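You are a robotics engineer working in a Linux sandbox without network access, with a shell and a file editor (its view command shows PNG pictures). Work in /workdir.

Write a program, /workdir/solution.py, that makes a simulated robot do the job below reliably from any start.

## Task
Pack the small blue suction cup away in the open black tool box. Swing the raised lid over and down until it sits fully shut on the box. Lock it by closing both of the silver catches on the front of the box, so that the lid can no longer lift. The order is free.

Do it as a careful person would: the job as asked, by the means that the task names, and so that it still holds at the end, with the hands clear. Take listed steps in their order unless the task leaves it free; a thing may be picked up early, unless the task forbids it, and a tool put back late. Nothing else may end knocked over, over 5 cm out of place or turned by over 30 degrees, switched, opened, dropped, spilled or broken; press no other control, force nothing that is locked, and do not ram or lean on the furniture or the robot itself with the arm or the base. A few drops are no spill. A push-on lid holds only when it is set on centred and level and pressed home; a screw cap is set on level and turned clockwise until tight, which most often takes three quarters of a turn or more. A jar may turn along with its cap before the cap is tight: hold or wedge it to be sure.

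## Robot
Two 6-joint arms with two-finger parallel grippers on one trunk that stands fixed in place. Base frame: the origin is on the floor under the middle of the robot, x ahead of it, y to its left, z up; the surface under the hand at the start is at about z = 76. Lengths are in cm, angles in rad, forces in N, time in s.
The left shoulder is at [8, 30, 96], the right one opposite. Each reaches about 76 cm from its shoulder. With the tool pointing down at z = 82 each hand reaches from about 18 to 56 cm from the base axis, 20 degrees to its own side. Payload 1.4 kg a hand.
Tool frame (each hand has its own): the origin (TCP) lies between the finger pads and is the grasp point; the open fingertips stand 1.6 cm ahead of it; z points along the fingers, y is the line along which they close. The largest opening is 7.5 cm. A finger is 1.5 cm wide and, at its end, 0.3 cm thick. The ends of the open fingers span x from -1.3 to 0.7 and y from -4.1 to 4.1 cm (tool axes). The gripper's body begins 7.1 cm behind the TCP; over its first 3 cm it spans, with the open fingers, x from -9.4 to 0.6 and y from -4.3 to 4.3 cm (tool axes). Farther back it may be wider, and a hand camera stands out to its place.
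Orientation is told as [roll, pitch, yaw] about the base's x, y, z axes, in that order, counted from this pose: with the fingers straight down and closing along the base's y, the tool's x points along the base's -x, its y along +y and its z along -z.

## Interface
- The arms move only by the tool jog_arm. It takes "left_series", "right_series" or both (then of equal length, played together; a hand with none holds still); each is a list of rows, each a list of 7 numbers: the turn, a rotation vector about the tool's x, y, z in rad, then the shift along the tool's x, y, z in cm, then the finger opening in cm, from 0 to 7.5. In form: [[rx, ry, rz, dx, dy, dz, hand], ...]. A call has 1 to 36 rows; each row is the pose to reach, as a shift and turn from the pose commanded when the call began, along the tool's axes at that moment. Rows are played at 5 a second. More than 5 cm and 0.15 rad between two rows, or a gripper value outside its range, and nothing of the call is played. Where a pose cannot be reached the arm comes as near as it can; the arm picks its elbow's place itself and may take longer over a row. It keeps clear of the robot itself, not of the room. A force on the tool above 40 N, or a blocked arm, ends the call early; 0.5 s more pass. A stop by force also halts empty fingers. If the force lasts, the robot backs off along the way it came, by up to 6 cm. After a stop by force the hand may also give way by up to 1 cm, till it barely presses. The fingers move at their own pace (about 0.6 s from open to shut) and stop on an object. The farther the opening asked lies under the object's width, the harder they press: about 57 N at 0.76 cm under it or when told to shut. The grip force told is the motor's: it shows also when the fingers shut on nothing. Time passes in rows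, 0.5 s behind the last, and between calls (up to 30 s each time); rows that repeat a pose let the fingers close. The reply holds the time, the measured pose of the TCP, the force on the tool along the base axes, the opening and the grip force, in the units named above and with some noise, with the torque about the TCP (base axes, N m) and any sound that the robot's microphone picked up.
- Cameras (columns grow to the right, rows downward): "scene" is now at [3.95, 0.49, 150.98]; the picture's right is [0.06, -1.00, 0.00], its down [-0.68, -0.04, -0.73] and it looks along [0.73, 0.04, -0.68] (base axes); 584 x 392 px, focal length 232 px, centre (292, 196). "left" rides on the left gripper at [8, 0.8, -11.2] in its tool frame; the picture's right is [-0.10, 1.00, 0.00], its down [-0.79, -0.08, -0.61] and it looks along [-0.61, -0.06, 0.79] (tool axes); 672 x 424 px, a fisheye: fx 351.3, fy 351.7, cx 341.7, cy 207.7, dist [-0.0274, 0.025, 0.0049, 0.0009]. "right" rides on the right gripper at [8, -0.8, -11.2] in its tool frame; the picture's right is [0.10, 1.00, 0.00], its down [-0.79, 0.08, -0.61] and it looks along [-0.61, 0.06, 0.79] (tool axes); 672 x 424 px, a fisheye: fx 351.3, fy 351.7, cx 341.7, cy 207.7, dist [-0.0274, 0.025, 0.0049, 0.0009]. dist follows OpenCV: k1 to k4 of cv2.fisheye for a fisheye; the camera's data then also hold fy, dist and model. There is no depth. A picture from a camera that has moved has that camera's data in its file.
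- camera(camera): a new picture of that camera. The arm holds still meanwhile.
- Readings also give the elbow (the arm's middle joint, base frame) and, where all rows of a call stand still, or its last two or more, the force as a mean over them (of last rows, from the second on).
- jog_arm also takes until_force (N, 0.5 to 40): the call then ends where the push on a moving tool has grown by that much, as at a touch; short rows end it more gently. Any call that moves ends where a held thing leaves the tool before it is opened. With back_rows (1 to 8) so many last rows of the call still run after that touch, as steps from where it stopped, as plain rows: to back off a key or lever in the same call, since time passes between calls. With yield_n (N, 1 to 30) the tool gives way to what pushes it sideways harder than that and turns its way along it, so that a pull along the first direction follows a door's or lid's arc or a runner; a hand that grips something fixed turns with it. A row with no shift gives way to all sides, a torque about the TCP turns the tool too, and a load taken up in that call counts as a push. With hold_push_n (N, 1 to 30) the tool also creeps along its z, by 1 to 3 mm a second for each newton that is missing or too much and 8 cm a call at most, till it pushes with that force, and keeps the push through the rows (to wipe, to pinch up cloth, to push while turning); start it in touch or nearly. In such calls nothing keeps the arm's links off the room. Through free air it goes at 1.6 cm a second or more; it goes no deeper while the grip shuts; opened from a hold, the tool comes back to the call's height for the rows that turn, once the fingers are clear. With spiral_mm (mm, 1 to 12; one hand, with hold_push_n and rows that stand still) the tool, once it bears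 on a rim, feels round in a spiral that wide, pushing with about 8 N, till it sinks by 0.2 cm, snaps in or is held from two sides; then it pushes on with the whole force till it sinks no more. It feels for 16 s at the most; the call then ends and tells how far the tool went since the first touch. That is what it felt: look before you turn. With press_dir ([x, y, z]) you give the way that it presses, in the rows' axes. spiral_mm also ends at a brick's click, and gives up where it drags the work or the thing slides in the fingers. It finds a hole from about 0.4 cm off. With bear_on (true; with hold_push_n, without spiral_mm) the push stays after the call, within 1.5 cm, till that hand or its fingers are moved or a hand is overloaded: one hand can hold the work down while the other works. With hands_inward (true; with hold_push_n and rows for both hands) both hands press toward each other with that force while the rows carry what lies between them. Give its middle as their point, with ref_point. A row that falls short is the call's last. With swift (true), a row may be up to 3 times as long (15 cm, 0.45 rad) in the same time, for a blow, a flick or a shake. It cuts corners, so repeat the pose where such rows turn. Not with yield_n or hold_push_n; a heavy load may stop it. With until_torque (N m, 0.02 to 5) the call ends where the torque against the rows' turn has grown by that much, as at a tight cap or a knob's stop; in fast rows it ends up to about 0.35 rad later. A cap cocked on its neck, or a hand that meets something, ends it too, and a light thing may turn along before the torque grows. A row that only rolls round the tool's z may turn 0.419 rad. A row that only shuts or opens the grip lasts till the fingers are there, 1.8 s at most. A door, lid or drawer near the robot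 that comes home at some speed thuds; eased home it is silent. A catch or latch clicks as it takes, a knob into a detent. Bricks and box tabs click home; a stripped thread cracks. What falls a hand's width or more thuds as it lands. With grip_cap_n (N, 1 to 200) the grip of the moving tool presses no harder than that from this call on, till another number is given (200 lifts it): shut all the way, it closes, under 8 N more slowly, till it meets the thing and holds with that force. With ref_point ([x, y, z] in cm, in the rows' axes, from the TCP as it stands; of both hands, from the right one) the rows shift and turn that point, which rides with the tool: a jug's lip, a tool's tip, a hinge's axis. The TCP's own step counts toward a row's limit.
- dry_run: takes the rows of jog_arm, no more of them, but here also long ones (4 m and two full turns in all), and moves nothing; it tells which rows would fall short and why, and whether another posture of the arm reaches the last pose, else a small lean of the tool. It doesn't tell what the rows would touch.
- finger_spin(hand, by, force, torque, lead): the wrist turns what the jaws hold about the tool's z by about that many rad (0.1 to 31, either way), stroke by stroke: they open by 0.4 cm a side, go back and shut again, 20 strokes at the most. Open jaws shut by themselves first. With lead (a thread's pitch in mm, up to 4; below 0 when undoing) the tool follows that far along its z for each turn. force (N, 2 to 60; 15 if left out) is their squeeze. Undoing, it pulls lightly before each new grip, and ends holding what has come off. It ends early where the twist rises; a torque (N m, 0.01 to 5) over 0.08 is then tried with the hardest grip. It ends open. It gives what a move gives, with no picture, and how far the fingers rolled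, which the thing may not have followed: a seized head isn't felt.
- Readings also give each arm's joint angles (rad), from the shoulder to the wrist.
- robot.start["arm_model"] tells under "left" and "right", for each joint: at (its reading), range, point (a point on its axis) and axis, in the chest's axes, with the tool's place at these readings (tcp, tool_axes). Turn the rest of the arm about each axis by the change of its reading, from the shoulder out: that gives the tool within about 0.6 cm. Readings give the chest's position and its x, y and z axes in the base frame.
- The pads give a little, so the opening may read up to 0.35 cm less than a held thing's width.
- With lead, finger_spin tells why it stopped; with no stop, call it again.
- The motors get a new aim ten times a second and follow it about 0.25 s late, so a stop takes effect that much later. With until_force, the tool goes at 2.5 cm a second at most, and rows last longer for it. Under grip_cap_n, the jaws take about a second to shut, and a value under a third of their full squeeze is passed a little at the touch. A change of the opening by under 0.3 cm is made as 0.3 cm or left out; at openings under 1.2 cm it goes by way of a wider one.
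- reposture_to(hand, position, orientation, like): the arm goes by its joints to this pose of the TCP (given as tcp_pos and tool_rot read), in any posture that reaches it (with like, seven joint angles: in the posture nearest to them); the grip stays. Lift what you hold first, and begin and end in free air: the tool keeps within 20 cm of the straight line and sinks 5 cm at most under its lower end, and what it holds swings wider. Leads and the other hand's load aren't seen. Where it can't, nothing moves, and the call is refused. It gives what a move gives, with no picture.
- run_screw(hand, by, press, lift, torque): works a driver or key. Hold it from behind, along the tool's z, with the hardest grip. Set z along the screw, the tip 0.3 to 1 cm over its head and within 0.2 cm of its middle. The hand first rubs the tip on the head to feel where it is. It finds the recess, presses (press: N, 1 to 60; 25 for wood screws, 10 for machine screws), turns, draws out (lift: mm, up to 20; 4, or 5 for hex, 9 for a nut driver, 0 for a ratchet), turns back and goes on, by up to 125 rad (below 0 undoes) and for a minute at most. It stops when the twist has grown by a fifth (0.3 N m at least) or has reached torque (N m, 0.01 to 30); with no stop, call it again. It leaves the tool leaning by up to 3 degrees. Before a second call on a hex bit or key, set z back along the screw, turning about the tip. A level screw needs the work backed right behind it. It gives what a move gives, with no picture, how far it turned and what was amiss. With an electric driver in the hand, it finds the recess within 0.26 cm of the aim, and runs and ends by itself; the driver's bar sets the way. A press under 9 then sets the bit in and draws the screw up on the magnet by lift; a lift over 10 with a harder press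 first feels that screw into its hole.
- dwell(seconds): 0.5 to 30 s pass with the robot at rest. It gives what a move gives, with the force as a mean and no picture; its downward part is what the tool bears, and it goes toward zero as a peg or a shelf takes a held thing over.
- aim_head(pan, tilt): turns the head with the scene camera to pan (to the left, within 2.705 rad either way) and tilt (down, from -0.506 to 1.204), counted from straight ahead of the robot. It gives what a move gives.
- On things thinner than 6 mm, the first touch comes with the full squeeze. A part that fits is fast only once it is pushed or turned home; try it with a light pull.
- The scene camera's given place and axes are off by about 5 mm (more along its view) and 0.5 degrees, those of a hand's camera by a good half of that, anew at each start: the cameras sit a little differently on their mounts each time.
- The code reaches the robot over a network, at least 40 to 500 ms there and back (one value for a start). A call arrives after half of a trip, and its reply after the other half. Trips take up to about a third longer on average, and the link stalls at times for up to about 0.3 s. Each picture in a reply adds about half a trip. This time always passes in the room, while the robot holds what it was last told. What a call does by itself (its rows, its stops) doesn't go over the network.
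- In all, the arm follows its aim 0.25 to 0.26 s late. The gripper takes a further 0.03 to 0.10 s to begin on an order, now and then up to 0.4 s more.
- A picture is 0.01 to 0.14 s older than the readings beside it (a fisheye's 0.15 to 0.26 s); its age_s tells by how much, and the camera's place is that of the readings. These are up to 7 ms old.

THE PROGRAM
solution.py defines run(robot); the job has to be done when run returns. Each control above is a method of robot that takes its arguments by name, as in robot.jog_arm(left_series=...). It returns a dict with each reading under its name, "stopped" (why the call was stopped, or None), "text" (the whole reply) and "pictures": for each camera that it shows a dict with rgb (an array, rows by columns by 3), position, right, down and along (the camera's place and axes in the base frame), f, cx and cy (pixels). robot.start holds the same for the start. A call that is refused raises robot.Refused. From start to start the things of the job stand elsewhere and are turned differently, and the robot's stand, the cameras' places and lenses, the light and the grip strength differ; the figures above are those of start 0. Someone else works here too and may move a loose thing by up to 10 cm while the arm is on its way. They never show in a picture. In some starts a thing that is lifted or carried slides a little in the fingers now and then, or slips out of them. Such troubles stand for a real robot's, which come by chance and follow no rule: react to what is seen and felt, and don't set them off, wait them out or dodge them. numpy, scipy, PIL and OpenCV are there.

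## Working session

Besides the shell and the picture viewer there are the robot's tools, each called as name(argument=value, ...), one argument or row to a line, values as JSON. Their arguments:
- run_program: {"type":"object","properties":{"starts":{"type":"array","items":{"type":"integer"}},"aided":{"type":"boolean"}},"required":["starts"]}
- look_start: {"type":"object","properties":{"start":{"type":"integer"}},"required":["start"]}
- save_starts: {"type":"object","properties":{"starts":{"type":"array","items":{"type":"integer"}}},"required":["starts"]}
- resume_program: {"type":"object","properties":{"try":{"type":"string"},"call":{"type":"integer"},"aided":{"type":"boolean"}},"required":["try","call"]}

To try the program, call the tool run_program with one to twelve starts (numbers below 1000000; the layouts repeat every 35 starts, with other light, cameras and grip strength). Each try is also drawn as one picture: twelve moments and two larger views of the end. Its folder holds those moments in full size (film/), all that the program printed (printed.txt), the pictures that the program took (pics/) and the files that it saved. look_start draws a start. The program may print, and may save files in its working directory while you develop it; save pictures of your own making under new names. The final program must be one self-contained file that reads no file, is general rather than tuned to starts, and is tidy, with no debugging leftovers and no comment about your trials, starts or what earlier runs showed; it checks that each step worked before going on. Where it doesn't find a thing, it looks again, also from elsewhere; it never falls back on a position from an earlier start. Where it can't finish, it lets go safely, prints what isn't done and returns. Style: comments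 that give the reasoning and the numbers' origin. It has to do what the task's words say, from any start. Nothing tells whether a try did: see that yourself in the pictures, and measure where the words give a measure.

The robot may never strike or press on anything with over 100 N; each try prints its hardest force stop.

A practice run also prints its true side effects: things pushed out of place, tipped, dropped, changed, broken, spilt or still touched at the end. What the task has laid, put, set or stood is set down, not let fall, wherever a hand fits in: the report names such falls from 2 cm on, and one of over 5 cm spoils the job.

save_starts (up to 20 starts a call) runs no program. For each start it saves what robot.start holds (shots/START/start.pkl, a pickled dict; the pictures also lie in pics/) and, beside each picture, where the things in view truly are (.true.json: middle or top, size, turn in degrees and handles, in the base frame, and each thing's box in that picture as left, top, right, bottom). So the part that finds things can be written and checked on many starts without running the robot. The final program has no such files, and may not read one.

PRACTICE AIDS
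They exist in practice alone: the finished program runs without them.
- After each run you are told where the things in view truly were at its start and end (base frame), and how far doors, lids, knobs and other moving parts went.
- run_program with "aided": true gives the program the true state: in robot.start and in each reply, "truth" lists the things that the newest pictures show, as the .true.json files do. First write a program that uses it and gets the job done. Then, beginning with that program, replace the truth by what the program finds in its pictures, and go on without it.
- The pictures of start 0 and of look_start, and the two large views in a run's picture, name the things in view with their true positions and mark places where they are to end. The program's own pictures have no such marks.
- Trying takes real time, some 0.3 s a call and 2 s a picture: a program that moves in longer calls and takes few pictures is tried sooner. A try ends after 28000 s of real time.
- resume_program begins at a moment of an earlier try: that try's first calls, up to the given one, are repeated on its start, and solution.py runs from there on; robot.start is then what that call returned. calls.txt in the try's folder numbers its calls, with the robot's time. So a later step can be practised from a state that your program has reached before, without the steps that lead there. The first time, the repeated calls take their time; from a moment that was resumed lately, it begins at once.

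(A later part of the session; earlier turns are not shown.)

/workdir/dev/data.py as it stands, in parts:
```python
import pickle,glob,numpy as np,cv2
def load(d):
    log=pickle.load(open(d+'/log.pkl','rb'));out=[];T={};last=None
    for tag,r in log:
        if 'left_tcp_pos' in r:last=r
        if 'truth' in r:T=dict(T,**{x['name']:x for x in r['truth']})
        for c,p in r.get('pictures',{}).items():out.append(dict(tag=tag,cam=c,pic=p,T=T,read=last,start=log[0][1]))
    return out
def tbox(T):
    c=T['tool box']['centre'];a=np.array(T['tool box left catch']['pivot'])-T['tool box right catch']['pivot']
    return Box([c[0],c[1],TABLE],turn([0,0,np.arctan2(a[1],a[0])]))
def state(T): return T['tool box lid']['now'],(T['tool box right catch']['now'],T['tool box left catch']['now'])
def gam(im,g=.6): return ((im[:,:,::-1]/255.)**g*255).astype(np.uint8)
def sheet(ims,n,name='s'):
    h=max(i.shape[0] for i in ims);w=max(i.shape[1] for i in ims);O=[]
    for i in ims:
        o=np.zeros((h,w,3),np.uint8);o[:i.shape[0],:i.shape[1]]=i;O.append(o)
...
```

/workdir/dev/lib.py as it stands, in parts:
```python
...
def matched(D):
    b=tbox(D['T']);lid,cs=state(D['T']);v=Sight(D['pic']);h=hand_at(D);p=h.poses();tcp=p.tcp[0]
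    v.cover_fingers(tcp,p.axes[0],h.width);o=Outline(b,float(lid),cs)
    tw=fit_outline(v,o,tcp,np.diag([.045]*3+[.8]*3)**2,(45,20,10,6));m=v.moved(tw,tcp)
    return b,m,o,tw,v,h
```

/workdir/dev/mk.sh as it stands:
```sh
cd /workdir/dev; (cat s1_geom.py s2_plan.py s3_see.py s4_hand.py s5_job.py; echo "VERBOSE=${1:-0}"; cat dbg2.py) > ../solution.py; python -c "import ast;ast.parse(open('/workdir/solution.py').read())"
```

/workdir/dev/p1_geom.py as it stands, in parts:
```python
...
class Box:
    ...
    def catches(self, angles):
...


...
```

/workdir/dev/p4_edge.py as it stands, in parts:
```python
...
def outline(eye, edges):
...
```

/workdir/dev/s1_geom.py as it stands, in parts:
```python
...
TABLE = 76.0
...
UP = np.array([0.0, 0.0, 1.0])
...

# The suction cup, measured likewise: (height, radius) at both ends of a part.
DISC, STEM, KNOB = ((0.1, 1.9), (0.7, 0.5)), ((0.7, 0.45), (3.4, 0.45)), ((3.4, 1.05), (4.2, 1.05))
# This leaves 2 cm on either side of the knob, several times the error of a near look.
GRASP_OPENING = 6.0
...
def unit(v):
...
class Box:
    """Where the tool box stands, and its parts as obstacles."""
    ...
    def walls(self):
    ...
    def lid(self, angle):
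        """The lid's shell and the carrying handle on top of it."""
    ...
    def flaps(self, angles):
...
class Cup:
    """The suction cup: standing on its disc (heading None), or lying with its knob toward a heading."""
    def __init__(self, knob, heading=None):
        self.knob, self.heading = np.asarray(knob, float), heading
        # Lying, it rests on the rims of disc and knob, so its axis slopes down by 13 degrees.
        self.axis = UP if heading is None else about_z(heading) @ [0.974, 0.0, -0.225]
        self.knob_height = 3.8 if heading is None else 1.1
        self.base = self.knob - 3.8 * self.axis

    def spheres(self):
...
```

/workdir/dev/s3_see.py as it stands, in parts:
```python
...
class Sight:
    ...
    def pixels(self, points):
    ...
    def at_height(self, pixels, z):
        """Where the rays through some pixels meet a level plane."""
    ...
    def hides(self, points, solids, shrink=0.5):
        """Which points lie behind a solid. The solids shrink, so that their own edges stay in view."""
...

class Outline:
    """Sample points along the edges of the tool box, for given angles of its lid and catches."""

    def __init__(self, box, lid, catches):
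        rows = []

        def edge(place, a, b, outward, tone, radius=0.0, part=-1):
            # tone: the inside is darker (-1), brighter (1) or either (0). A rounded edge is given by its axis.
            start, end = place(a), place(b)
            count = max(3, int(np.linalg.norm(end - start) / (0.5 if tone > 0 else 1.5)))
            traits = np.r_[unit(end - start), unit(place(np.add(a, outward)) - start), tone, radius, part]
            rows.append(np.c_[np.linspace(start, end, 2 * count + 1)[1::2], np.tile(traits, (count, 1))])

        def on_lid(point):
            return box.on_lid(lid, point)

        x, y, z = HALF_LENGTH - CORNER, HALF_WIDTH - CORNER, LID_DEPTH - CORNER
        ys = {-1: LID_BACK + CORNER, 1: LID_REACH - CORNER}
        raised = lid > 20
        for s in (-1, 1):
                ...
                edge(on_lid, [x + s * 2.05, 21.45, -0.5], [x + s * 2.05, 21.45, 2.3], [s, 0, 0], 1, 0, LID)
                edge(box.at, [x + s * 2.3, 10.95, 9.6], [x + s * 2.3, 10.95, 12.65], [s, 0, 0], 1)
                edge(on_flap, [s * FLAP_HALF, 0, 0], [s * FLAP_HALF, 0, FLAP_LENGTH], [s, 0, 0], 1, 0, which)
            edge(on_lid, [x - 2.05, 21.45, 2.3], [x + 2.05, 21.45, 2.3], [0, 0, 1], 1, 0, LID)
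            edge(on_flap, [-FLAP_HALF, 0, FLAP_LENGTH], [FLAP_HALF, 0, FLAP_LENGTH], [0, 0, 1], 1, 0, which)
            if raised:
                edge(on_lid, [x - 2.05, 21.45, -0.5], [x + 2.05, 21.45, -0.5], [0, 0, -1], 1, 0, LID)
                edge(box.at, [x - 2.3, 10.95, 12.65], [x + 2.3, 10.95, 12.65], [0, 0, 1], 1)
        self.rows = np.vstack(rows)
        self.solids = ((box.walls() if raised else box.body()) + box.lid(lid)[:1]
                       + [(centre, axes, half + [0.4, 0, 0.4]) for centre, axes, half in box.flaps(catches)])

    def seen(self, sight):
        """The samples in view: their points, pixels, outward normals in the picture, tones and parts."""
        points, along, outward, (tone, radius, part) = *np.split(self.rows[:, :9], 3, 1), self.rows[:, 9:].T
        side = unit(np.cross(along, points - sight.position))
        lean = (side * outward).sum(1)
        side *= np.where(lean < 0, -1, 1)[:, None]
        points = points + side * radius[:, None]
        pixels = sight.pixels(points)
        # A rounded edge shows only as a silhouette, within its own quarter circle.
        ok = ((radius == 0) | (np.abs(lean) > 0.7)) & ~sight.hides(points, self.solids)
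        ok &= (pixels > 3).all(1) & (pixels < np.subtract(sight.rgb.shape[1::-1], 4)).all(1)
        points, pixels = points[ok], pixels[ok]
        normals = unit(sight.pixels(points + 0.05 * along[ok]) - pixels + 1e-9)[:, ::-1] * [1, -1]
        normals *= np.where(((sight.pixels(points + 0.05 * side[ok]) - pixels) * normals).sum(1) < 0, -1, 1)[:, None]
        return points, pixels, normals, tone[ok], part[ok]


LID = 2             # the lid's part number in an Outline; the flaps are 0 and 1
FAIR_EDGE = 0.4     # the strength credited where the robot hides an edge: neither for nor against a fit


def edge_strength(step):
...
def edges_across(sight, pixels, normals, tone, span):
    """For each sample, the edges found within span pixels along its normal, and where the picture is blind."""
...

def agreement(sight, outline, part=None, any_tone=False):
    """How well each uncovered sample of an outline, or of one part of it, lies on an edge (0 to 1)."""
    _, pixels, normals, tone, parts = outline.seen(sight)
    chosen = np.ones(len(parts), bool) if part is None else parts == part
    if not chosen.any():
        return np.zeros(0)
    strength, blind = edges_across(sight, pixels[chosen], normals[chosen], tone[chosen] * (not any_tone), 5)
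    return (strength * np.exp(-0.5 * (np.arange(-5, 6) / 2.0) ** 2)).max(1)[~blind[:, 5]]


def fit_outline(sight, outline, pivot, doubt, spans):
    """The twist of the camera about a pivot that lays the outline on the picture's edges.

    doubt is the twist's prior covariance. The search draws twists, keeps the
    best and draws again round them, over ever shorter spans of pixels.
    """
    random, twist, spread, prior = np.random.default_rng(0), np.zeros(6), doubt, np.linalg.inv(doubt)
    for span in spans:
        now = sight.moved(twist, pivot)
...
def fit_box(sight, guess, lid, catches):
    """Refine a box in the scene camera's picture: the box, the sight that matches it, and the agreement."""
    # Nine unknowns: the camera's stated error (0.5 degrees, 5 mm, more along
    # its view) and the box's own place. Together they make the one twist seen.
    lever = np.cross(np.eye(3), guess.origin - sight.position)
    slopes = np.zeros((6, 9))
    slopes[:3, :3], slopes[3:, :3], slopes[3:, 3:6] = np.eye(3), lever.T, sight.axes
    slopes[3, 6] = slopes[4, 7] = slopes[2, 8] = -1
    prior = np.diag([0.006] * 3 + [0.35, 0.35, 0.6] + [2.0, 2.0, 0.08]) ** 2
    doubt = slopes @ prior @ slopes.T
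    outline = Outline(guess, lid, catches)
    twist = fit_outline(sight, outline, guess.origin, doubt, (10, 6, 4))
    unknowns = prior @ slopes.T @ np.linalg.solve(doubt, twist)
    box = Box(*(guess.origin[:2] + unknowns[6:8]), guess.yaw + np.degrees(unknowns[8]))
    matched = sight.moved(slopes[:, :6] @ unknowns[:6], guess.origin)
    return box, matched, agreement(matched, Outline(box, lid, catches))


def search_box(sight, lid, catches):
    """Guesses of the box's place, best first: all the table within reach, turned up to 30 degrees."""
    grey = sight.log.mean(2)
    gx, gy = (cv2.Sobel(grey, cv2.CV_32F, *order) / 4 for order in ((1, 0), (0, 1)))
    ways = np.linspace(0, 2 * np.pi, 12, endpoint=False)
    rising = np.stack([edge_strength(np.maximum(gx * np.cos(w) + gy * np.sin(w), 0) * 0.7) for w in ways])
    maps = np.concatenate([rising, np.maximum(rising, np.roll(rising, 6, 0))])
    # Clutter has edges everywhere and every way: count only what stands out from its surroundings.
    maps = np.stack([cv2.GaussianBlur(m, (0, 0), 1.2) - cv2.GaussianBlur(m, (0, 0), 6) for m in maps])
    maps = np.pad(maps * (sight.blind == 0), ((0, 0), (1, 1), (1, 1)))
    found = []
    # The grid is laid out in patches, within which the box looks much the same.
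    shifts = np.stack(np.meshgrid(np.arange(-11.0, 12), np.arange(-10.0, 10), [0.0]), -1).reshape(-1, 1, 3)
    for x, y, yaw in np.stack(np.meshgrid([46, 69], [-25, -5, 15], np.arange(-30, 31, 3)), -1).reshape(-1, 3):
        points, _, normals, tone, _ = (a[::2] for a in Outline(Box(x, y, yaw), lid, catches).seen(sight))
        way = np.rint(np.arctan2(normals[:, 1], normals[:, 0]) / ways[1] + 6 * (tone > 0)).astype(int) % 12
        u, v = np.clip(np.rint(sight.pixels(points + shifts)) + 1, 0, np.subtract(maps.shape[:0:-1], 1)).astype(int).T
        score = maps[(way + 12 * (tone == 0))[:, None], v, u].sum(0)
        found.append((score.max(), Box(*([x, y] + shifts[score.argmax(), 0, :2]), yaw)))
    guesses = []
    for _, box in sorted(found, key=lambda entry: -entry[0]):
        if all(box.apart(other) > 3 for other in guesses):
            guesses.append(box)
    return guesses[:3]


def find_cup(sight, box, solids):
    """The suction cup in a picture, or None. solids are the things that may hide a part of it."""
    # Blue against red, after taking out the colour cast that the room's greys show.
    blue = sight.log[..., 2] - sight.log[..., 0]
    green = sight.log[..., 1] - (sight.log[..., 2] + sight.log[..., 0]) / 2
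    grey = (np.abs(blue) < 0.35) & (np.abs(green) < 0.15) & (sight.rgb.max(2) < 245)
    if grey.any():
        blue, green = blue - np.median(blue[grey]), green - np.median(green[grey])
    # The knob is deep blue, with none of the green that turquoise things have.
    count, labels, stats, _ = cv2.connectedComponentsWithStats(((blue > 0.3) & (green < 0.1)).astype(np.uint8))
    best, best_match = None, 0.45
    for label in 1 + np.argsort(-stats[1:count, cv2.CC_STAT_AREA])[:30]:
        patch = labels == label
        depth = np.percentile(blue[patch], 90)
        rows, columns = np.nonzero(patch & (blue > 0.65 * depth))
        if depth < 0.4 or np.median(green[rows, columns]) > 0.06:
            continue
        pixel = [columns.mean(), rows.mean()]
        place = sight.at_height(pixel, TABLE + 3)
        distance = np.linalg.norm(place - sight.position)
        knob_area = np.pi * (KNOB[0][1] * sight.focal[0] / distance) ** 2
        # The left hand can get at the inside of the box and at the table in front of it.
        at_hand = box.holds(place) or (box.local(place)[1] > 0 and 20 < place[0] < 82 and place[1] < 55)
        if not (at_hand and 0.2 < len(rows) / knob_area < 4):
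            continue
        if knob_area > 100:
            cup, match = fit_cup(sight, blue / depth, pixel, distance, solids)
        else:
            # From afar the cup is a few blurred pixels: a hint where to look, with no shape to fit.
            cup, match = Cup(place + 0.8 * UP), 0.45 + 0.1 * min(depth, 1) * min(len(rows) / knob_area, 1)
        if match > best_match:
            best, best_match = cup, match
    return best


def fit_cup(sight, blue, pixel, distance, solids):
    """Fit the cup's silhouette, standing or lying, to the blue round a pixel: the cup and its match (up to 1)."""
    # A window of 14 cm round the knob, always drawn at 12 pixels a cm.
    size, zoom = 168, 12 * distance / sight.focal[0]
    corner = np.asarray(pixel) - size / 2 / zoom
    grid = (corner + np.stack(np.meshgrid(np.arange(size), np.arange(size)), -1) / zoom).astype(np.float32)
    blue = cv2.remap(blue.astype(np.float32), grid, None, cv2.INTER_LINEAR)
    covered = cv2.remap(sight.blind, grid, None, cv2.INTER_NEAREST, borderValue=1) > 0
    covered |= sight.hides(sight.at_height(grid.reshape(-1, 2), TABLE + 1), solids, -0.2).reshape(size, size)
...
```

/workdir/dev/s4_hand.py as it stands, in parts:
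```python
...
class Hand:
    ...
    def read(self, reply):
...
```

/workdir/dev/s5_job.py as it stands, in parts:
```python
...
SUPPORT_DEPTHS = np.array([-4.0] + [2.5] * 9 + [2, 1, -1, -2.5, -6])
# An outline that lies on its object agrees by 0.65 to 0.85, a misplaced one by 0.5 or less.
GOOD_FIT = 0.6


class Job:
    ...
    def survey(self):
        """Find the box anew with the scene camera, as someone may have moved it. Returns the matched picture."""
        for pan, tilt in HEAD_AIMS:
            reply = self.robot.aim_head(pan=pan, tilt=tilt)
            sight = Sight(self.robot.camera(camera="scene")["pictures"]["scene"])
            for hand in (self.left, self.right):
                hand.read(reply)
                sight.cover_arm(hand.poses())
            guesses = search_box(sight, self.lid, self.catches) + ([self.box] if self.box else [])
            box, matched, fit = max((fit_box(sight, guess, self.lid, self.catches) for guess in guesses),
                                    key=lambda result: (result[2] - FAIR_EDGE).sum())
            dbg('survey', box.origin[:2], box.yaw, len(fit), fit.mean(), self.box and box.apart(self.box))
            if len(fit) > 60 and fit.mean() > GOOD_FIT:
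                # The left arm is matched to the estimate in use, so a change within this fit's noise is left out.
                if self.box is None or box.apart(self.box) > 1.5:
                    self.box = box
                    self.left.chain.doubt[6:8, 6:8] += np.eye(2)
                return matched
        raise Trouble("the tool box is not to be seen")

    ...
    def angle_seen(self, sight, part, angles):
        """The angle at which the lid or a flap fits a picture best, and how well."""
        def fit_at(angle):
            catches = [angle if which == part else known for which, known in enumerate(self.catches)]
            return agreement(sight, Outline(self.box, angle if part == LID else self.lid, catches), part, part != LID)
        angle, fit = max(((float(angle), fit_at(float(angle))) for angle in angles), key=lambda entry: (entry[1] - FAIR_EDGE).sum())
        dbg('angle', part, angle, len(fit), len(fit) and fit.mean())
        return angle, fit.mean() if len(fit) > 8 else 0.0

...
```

View /workdir/pics/s.png

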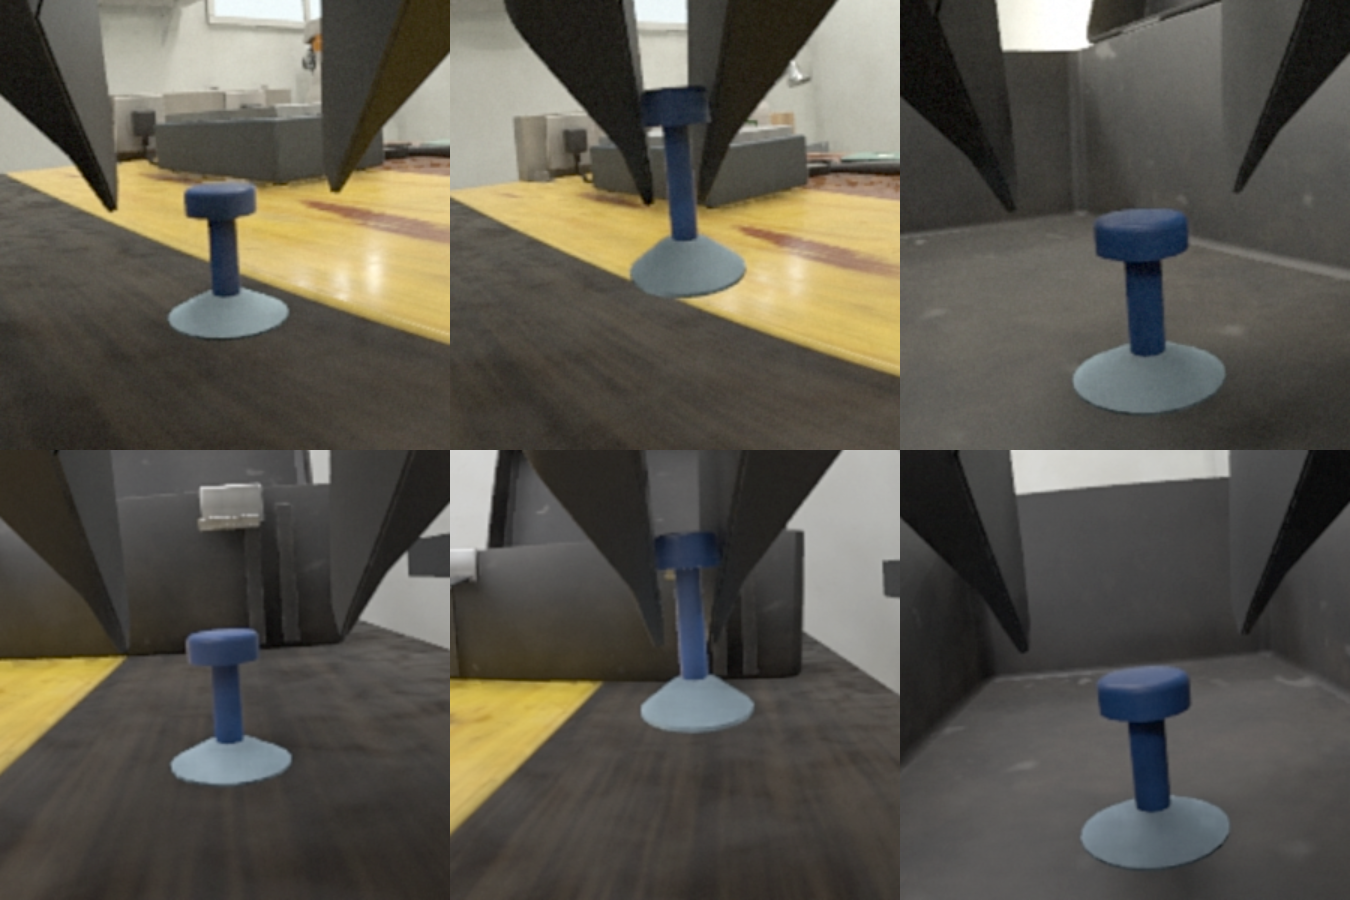

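```bash
cd /workdir/dev; export OMP_NUM_THREADS=1; cp s3_see.py s3_old.py; python - <<'EOF'
s=open('s3_see.py').read()
a=s.index("class Outline:");b=s.index("LID = 2 ")
old=s[a:b]
seen=old[old.index("    def seen(self"):]
body=old[old.index("        rows = []"):old.index("        self.rows = np.vstack")]
body=''.join(l[4:] if l.strip() else l for l in body.splitlines(True))
body=body.replace("        # tone: the inside is darker (-1), brighter (1) or either (0). A rounded edge is given by its axis.\n","")
new='''class Outline:
    """Samples of a thing's edges, and the solids that may hide them.

    A row holds a point, the edge's direction, the outward direction, a tone
    (the inside is darker -1, brighter 1, either 0), a radius and a part
    number. A rounded edge is given by its axis and its radius.
    """

    def __init__(self, rows, solids):
        self.rows, self.solids = np.vstack(rows), solids

'''+seen+'''def box_outline(box, lid, catches):
    """The edges of the tool box, for given angles of its lid and catches."""
'''+body+'''    flaps = [(centre, axes, half + [0.4, 0, 0.4]) for centre, axes, half in box.flaps(catches)]
    return Outline(rows, (box.walls() if raised else box.body()) + box.lid(lid)[:1] + flaps)


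def cup_outline(cup, solids):
    """The rim of the cup's disc, the two bevelled rims of its knob, and the sides of its stem."""
    first = unit(np.cross(cup.axis, [0.3, 0.1, 0.6]))
    ring = np.linspace(0, 2 * np.pi, 32, endpoint=False)[:, None]
    radial = np.cos(ring) * first + np.sin(ring) * np.cross(cup.axis, first)
    rows = [np.c_[cup.base + height * cup.axis + (radius - bevel) * radial, np.cross(cup.axis, radial),
                  unit(radial + end * cup.axis), np.tile([0, bevel, -1], (32, 1))]
            for height, radius, end, bevel in ((0.05, DISC_RADIUS, -1, 0), (KNOB_HEIGHT - 0.3, KNOB_RADIUS, -1, 0.1),
                                               (KNOB_HEIGHT + 0.25, KNOB_RADIUS, 1, 0.15))]
    rows += [np.r_[cup.base + height * cup.axis, cup.axis, side, 0, STEM_RADIUS, -1]
             for height in (1.5, 1.9, 2.3, 2.7) for side in radial[::8]]
    return Outline(rows, solids)


'''
s=s[:a]+new+s[b:]
s=s.replace("Outline(guess, lid","box_outline(guess, lid").replace("Outline(box, lid, catches))","box_outline(box, lid, catches))").replace("Outline(Box(","box_outline(Box(")
s=s.replace("fit_cup(sight, blue / depth, pixel, distance, solids)","fit_cup(sight, pixel, solids)")
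s=s.replace("KNOB[0][1]","KNOB_RADIUS")
s=s.replace('''        rows, columns = np.nonzero(patch & (blue > 0.65 * depth))
        if depth < 0.4 or np.median(green[rows, columns]) > 0.06:
            continue
        pixel = [columns.mean(), rows.mean()]
        place = sight.at_height(pixel, TABLE + 3)
''','''        core = patch & (blue > 0.6 * depth)
        if depth < 0.4 or np.median(green[core]) > 0.06:
            continue
        # The knob is the thickest part of the deep blue.
        thickness = cv2.distanceTransform(core.astype(np.uint8), cv2.DIST_L2, 5)
        pixel = np.argwhere(thickness > 0.85 * thickness.max()).mean(0)[::-1]
        place = sight.at_height(pixel, TABLE + 3)
''').replace("len(rows) / knob_area","core.sum() / knob_area")
a=s.index("def fit_cup")
s=s[:a]+'''def fit_cup(sight, pixel, solids):
    """Fit the cup's outline, standing or lying, with its knob near a pixel: the cup and its agreement."""
    ray = unit(sight.at_height(pixel, TABLE) - sight.position)
    places = sight.position + np.geomspace(9, 70, 70)[:, None] * ray
    fits = []
    for heading in [None, *range(0, 360, 30)]:
        # From low down, the table's height leaves the distance open; then the size in the picture tells it.
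        guesses = [cup for cup in (Cup(place, heading) for place in places) if abs(cup.over_table()) < 1.2]
        if not guesses:
            continue
        guess = max(guesses, key=lambda cup: merit(agreement(sight, cup_outline(cup, solids))) - 4 * cup.over_table() ** 2)
        distance = np.linalg.norm(guess.knob - sight.position)
        # Unsure by 3 mm across the ray and a tenth along it, but within 5 mm of the table.
        certainty = np.linalg.inv(0.3 ** 2 * np.eye(3) + (0.1 * distance) ** 2 * np.outer(ray, ray)) + np.diag(UP) / 0.5 ** 2
        doubt = np.diag([1e-6, 1e-6, 1e-6 if heading is None else 0.2 ** 2, 0, 0, 0])
        doubt[3:, 3:] = np.linalg.inv(certainty)
        twist = fit_outline(sight, cup_outline(guess, solids), guess.knob, doubt, (14, 6, 4))
        cup = Cup(guess.knob - twist[3:], None if heading is None else heading - np.degrees(twist[2]))
        fit = agreement(sight, cup_outline(cup, solids))
        # From some sides a lying cup looks like a standing one; standing is by far the likelier.
        if len(fit) > 30:
            fits.append((cup, fit.mean() - 0.05 * (heading is not None)))
    return max(fits, key=lambda entry: entry[1], default=(None, 0.0))


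'''
s=s.replace('''def fit_outline(''','''def merit(fit):
    """One number for an agreement, by which outlines of different lengths can be compared."""
    return (fit - FAIR_EDGE).sum()


def fit_outline(''')
open('s3_see.py','w').write(s)
s=open('s1_geom.py').read()
a=s.index("# The suction cup, measured");b=s.index("# This leaves 2 cm")
s=s[:a]+'''# The suction cup, measured likewise. The knob's height is that of its middle.
DISC_RADIUS, STEM_RADIUS, KNOB_RADIUS, KNOB_HEIGHT = 1.9, 0.45, 1.1, 3.8
'''+s[b:]
s=s.replace("self.knob_height = 3.8 if heading is None else 1.1","self.knob_height = KNOB_HEIGHT if heading is None else KNOB_RADIUS").replace("self.knob - 3.8 * self.axis\n",'''self.knob - KNOB_HEIGHT * self.axis

    def over_table(self):
        return self.knob[2] - self.knob_height - TABLE
''')
open('s1_geom.py','w').write(s)
s=open('s5_job.py').read()
s=s.replace("Outline(","box_outline(").replace("(result[2] - FAIR_EDGE).sum()","merit(result[2])").replace("(entry[1] - FAIR_EDGE).sum()","merit(entry[1])")
open('s5_job.py','w').write(s)
EOF
sed -i 's/o=Outline(/o=box_outline(/' lib.py
cat > t11.py <<'EOF'
from lib import *
import lib
ims=[];E=[]
f=lib.fit_cup;last=[]
def fc(*a):
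    r=f(*a);last.append(r[1]);return r
lib.fit_cup=fc
for d in sys.argv[1:]:
    for i,D in enumerate(load('../runs/'+d)):
        if D['cam']!='left' or D['tag']=='start' or D['T']['tool box lid']['now']<100 or int(D['tag'])>52:continue
        b,m,o,tw,v,h=matched(D);k=np.array(D['T']['suction cup']['centre'])+[0,0,1.7];px=m.pixels(k);S=b.walls()+b.flaps((100,100))
        vis=(px>0).all() and (px<[672,424]).all() and not m.blind[int(px[1]),int(px[0])] and not m.hides(k[None],S)[0]
        last.clear();t=time.time();c=find_cup(m,b,S)
        if not(vis or c):continue
        ray=unit(k-m.position)
        print(d[-3:],D['tag'],'vis' if vis else '   ',f'box {agreement(m,o).mean():.2f}',np.array(last),(c.knob-k,round((c.knob-k)@ray,2).item(),c.heading) if c else '',round(np.linalg.norm(k-m.position)),round(time.time()-t,1))
        if c:
            u,w=m.pixels(c.knob-[0,0,1.8]).astype(int);im=np.pad(gam(m.rgb,.7),((70,70),(70,70),(0,0)))[w:w+140,u:u+140];im=cv2.resize(im,None,fx=2,fy=2)
            for q in cup_outline(c,S).seen(m)[1]:cv2.circle(im,tuple(np.rint((q-[u-70,w-70]+.5)*2-.5).astype(int)),1,(0,0,255),-1)
            ims.append(im[::-1,::-1])
sheet(ims[:20],5)
EOF
python t11.py 010_start0 011_start12 011_start33 011_start6 011_start9
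```

```text
rt0 9 vis box 0.77 [0.83] (array([ 0.65, -0.07, -0.69]), 0.91, None) 30 0.4
rt0 12 vis box 0.69 [0.83] (array([-0.6 ,  0.39,  0.46]), -0.61, None) 22 0.5
rt0 18 vis box 0.70 [0.82] (array([0.16, 0.5 , 0.39]), -0.62, None) 17 0.5
rt0 42 vis box 0.63 [0.79] (array([ 0.14, -0.12, -0.14]), 0.22, None) 34 0.4
rt0 52 vis box 0.71 [0.7] (array([ 0.22, -0.1 , -0.53]), 0.58, None) 37 0.4
t12 9 vis box 0.74 [0.78] (array([ 0.61,  0.03, -0.39]), 0.65, None) 42 0.4
t12 12 vis box 0.72 [0.78] (array([ 0.25,  0.04, -0.31]), 0.33, None) 31 0.4
t12 15 vis box 0.71 [0.76] (array([ 0.77,  0.04, -0.49]), 0.84, None) 45 0.4
t12 18 vis box 0.61 [0.78] (array([ 0.78,  0.28, -0.66]), 1.03, None) 42 0.4
t12 21 vis box 0.74 [0.75] (array([ 0.28, -0.24, -0.08]), 0.37, None) 41 0.4
t12 24 vis box 0.67 [0.75] (array([-0.16,  0.28,  0.13]), -0.34, None) 31 0.2
t12 27 vis box 0.64 [0.81] (array([0.05, 0.24, 0.29]), -0.33, None) 22 0.2
t12 31 vis box 0.66 [0.73] (array([0.02, 0.04, 0.15]), -0.06, None) 16 0.2
t12 38 vis box 0.52 [0.5] (array([ 0.46, -0.21, -0.38]), 0.29, None) 18 0.2
t33 12 vis box 0.76 [0.84] (array([0.02, 0.32, 0.06]), -0.12, None) 31 0.4
t33 15 vis box 0.71 [0.87] (array([-0.24, -0.05,  0.65]), -0.22, None) 23 0.5
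t33 19 vis box 0.70 [0.83 0.49] (array([-0.13, -0.08,  0.56]), -0.03, None) 16 1.0
t33 28 vis box 0.76 [0.81] (array([ 0.29,  0.18, -0.06]), 0.2, None) 31 0.4
t33 31 vis box 0.70 [0.88] (array([-0.18, -0.  ,  0.66]), -0.27, None) 23 0.5
t33 37 vis box 0.71 [0.8  0.57] (array([-0.16, -0.02,  0.43]), -0.06, None) 16 0.9
t33 51 vis box 0.72 [0.46] (array([ 0.23, -0.05, -0.57]), 0.36, None) 13 0.5
rt6 12 vis box 0.78 [0.86] (array([0.09, 0.22, 0.13]), -0.09, None) 31 0.4
rt6 15 vis box nan [0.36]  23 0.5
rt6 20 vis box nan [0.83] (array([-0.11, -0.39,  0.16]), -0.41, None) 16 0.6
rt6 26 vis box nan []  12 0.0
rt6 35 vis box 0.64 [0.29]  13 0.5
rt6 46 vis box 0.74 [0.66] (array([ 0.11, -0.14, -0.7 ]), 0.71, None) 35 0.4
rt9 9 vis box 0.78 [0.81] (array([-0.26,  0.52,  0.33]), -0.65, None) 30 0.4
rt9 12 vis box 0.62 [0.86] (array([-0.13,  0.1 , -0.08]), -0.02, None) 22 0.2
rt9 18 vis box 0.65 [0.86] (array([-0.03,  0.38,  0.18]), -0.36, None) 18 0.2
rt9 24 vis box 0.79 [0.8] (array([-0.31,  0.55,  0.35]), -0.7, None) 30 0.4
rt9 27 vis box 0.58 [0.88] (array([-0.07,  0.28,  0.06]), -0.24, None) 22 0.2
rt9 33 vis box 0.67 [0.86] (array([-0.08,  0.13,  0.03]), -0.09, None) 18 0.2
rt9 39 vis box 0.79 [0.77] (array([-0.24,  0.46,  0.23]), -0.54, None) 31 0.4
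rt9 42 vis box 0.57 [0.86] (array([-0.09,  0.13, -0.03]), -0.07, None) 22 0.2
rt9 46 vis box 0.69 [0.86] (array([-0.04,  0.21,  0.08]), -0.19, None) 17 0.2
rt9 52 vis box 0.78 [0.8] (array([-0.16,  0.39,  0.19]), -0.44, None) 31 0.4/workdir/dev/t11.py:16: RuntimeWarning: Mean of empty slice.
  print(d[-3:],D['tag'],'vis' if vis else '   ',f'box {agreement(m,o).mean():.2f}',np.array(last),(c.knob-k,round((c.knob-k)@ray,2).item(),c.heading) if c else '',round(np.linalg.norm(k-m.position)),round(time.time()-t,1))
numpy/_core/_methods.py:144: RuntimeWarning: invalid value encountered in scalar divide
  ret = ret.dtype.type(ret / rcount)
```

View /workdir/pics/s.png

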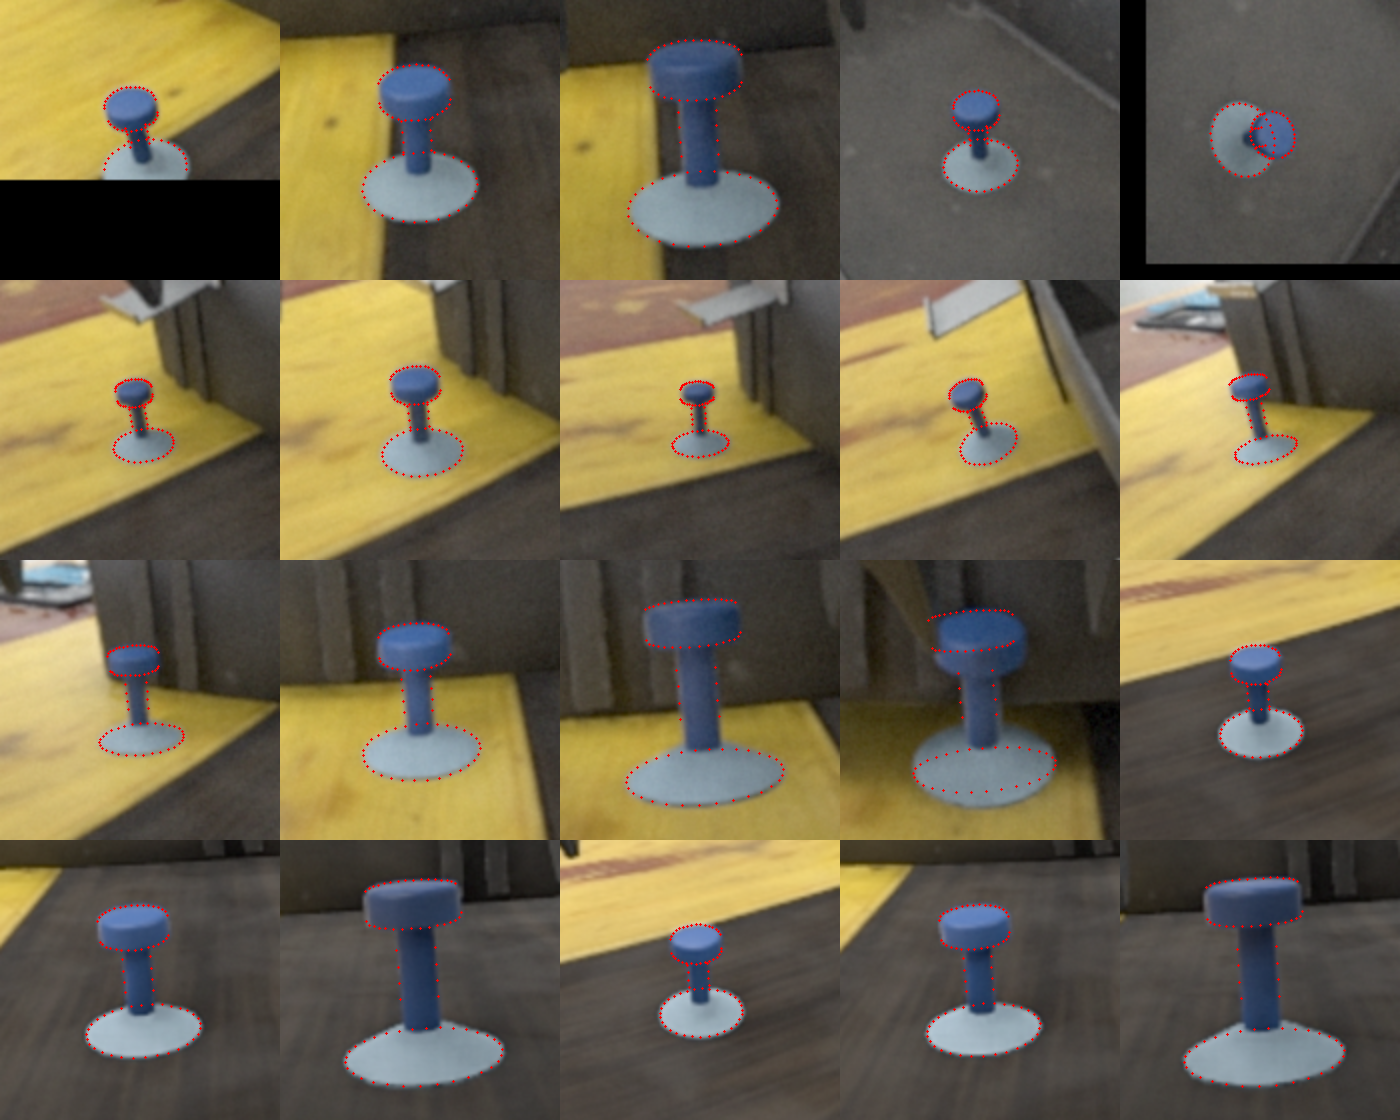

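```bash
cd /workdir/dev; export OMP_NUM_THREADS=1; python - <<'EOF'
s=open('s3_see.py').read()
a=s.index("def agreement");b=s.index("def merit")
s=s[:a]+'''def agreement(sight, outline, part=None, slack=2.0):
    """How well each uncovered sample of an outline, or of one part, lies within slack pixels of an edge (0 to 1)."""
    _, pixels, normals, tone, parts = outline.seen(sight)
    chosen = np.ones(len(parts), bool) if part is None else parts == part
    if not chosen.any():
        return np.zeros(0)
    # A flap on its own may mirror anything, so its tone does not count.
    span, tone = int(2.5 * slack), tone * (part in (None, LID))
    strength, blind = edges_across(sight, pixels[chosen], normals[chosen], tone[chosen], span)
    return (strength * np.exp(-0.5 * (np.arange(-span, span + 1) / slack) ** 2)).max(1)[~blind[:, span]]


'''+s[b:]
s=s.replace("fit_cup(sight, pixel, solids)\n","fit_cup(sight, pixel, max(2.0, np.sqrt(core.sum()) / 7), solids)\n")
s=s.replace("def fit_cup(sight, pixel, solids):","def fit_cup(sight, pixel, slack, solids):")
s=s.replace("with its knob near a pixel: the cup","with its knob within slack of a pixel: the cup")
s=s.replace("abs(cup.over_table()) < 1.2]","abs(cup.over_table()) < 1.8]")
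s=s.replace("guess = max(guesses, key=lambda cup: merit(agreement(sight, cup_outline(cup, solids))) - 4 * cup.over_table() ** 2)","guess = max(guesses, key=lambda cup: merit(agreement(sight, cup_outline(cup, solids), slack=slack))\n                    - cup.over_table() ** 2)")
s=s.replace("doubt, (14, 6, 4))","doubt, (int(4 * slack), 8, 4))")
s=s.replace("best, best_match = None, 0.45","best, best_match = None, GOOD_FIT").replace("0.45 + 0.1 * min(depth, 1)","GOOD_FIT + 0.1 * min(depth, 1)")
s=s.replace('''neither for nor against a fit
''','''neither for nor against a fit
GOOD_FIT = 0.6      # an outline that lies on its object agrees by 0.65 to 0.85, a misplaced one by about 0.5 or less
''')
open('s3_see.py','w').write(s)
s=open('s5_job.py').read()
s=s.replace('''# An outline that lies on its object agrees by 0.65 to 0.85, a misplaced one by 0.5 or less.
GOOD_FIT = 0.6
''','').replace(", part, part != LID)",", part)")
open('s5_job.py','w').write(s)
EOF
python t11.py 010_start0 011_start12 011_start33 011_start6 2>&1 | cut -c1-110
```

```text
/workdir/dev/t11.py:16: RuntimeWarning: Mean of empty slice.
  print(d[-3:],D['tag'],'vis' if vis else '   ',f'box {agreement(m,o).mean():.2f}',np.array(last),(c.knob-k,ro
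  ret = ret.dtype.type(ret / rcount)
rt0 9 vis box 0.77 [0.79] (array([ 0.5 ,  0.  , -0.52]), 0.67, None) 30 0.4
rt0 12 vis box 0.69 [0.83] (array([-0.6 ,  0.39,  0.46]), -0.61, None) 22 0.5
rt0 18 vis box 0.70 [0.81] (array([0.15, 0.52, 0.4 ]), -0.63, None) 17 0.6
rt0 42 vis box 0.63 [0.79] (array([ 0.14, -0.1 , -0.14]), 0.22, None) 34 0.4
rt0 52 vis box 0.71 [0.69] (array([ 0.16, -0.07, -0.44]), 0.47, None) 37 0.4
t12 9 vis box 0.74 [0.78] (array([ 0.45,  0.11, -0.28]), 0.45, None) 42 0.4
t12 12 vis box 0.72 [0.77] (array([ 0.39, -0.02, -0.4 ]), 0.5, None) 31 0.4
t12 15 vis box 0.71 [0.76] (array([ 0.8 ,  0.01, -0.54]), 0.9, None) 45 0.5
t12 18 vis box 0.61 [0.77] (array([ 0.46,  0.21, -0.44]), 0.64, None) 42 0.4
t12 21 vis box 0.74 [0.78] (array([ 0.1 , -0.11, -0.01]), 0.15, None) 41 0.4
t12 24 vis box 0.67 [0.71] (array([-0.05,  0.11,  0.05]), -0.13, None) 31 0.4
t12 27 vis box 0.64 [0.8] (array([0.05, 0.18, 0.26]), -0.26, None) 22 0.4
t12 31 vis box 0.66 [0.73] (array([0.03, 0.05, 0.15]), -0.07, None) 16 0.3
t12 38 vis box 0.52 [0.51]  18 0.3
t33 12 vis box 0.76 [0.82] (array([0.07, 0.31, 0.04]), -0.08, None) 31 0.4
t33 15 vis box 0.71 [0.87] (array([-0.24, -0.08,  0.64]), -0.19, None) 23 0.6
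t33 19 vis box 0.70 [0.83 0.63] (array([-0.13, -0.08,  0.56]), -0.03, None) 16 1.1
t33 28 vis box 0.76 [0.81] (array([ 0.23,  0.17, -0.04]), 0.14, None) 31 0.5
t33 31 vis box 0.70 [0.87] (array([-0.18, -0.02,  0.66]), -0.25, None) 23 0.5
t33 37 vis box 0.71 [0.82 0.59] (array([-0.15, -0.05,  0.43]), -0.03, None) 16 1.2
t33 51 vis box 0.72 [0.32]  13 0.6
rt6 12 vis box 0.78 [0.85] (array([0.21, 0.15, 0.05]), 0.07, None) 31 0.5
rt6 15 vis box nan [0.57]  23 0.5
rt6 20 vis box nan [0.83] (array([-0.13, -0.4 ,  0.17]), -0.43, None) 16 0.7
rt6 26 vis box nan []  12 0.0
rt6 35 vis box 0.64 [0.44]  13 0.6
rt6 46 vis box 0.74 [0.66] (array([ 0.13, -0.17, -0.81]), 0.83, None) 35 0.4
```

```bash
cd /workdir/dev; export OMP_NUM_THREADS=1; cat > t12.py <<'EOF'
from lib import *
import lib
ims=[]
f=lib.fit_cup;last=[]
def fc(*a):
    r=f(*a);last.append((r,a[1],a[2]));return r
lib.fit_cup=fc
for d,tag in(('011_start33','51'),('011_start6','15'),('011_start6','35'),('011_start33','19')):
    D=[D for D in load('../runs/'+d) if D['tag']==tag][0]
    b,m,o,tw,v,h=matched(D);k=np.array(D['T']['suction cup']['centre'])+[0,0,1.7];S=b.walls()+b.flaps((100,100))
    last.clear();find_cup(m,b,S)
    for (c,q),px,sl in last:
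        print(tag,q,px,sl,c.knob-k,c.heading,m.position,m.pixels(k))
        u,w=m.pixels(k-[0,0,1.8]).astype(int);im=np.pad(gam(m.rgb,.7),((90,90),(90,90),(0,0)))[w:w+180,u:u+180];im=cv2.resize(im,None,fx=2,fy=2)
        im[cv2.resize(np.pad(m.blind,90)[w:w+180,u:u+180],None,fx=2,fy=2)>0]//=2
        P=lambda q:tuple(np.rint((q-[u-90,w-90]+.5)*2-.5).astype(int))
        for q in cup_outline(c,S).seen(m)[1]:cv2.circle(im,P(q),1,(0,0,255),-1)
        cv2.circle(im,P(px),3,(0,255,0),-1);ims.append(im[::-1,::-1])
sheet(ims[:20],3)
EOF
python t12.py
```

```text
51 0.3249545384474908 [325.66 111.36] 7.0189248551647125 [ 2.49 -0.28 -2.1 ] None [43.68 -3.83 83.33] [330.24 142.54]
15 0.5715560456324363 [348.59  86.34] 3.814579977948197 [ 1.54  1.41 -1.68] None [40.91  1.46 87.94] [351.02 102.01]
35 0.4378981885976774 [326.2  120.15] 7.249208260780157 [ 0.41 -0.69 -0.98] None [ 41.81 -11.51  82.65] [341.9  151.88]
19 0.8270895521713584 [332.77 157.42] 5.5951874364474685 [-0.13 -0.08  0.56] None [49.22 44.52 83.01] [340.15 153.54]
19 0.6271632492354063 [574.44 171.33] 2.0 [ 41.49 -36.18  -2.15] None [49.22 44.52 83.01] [340.15 153.54]
```

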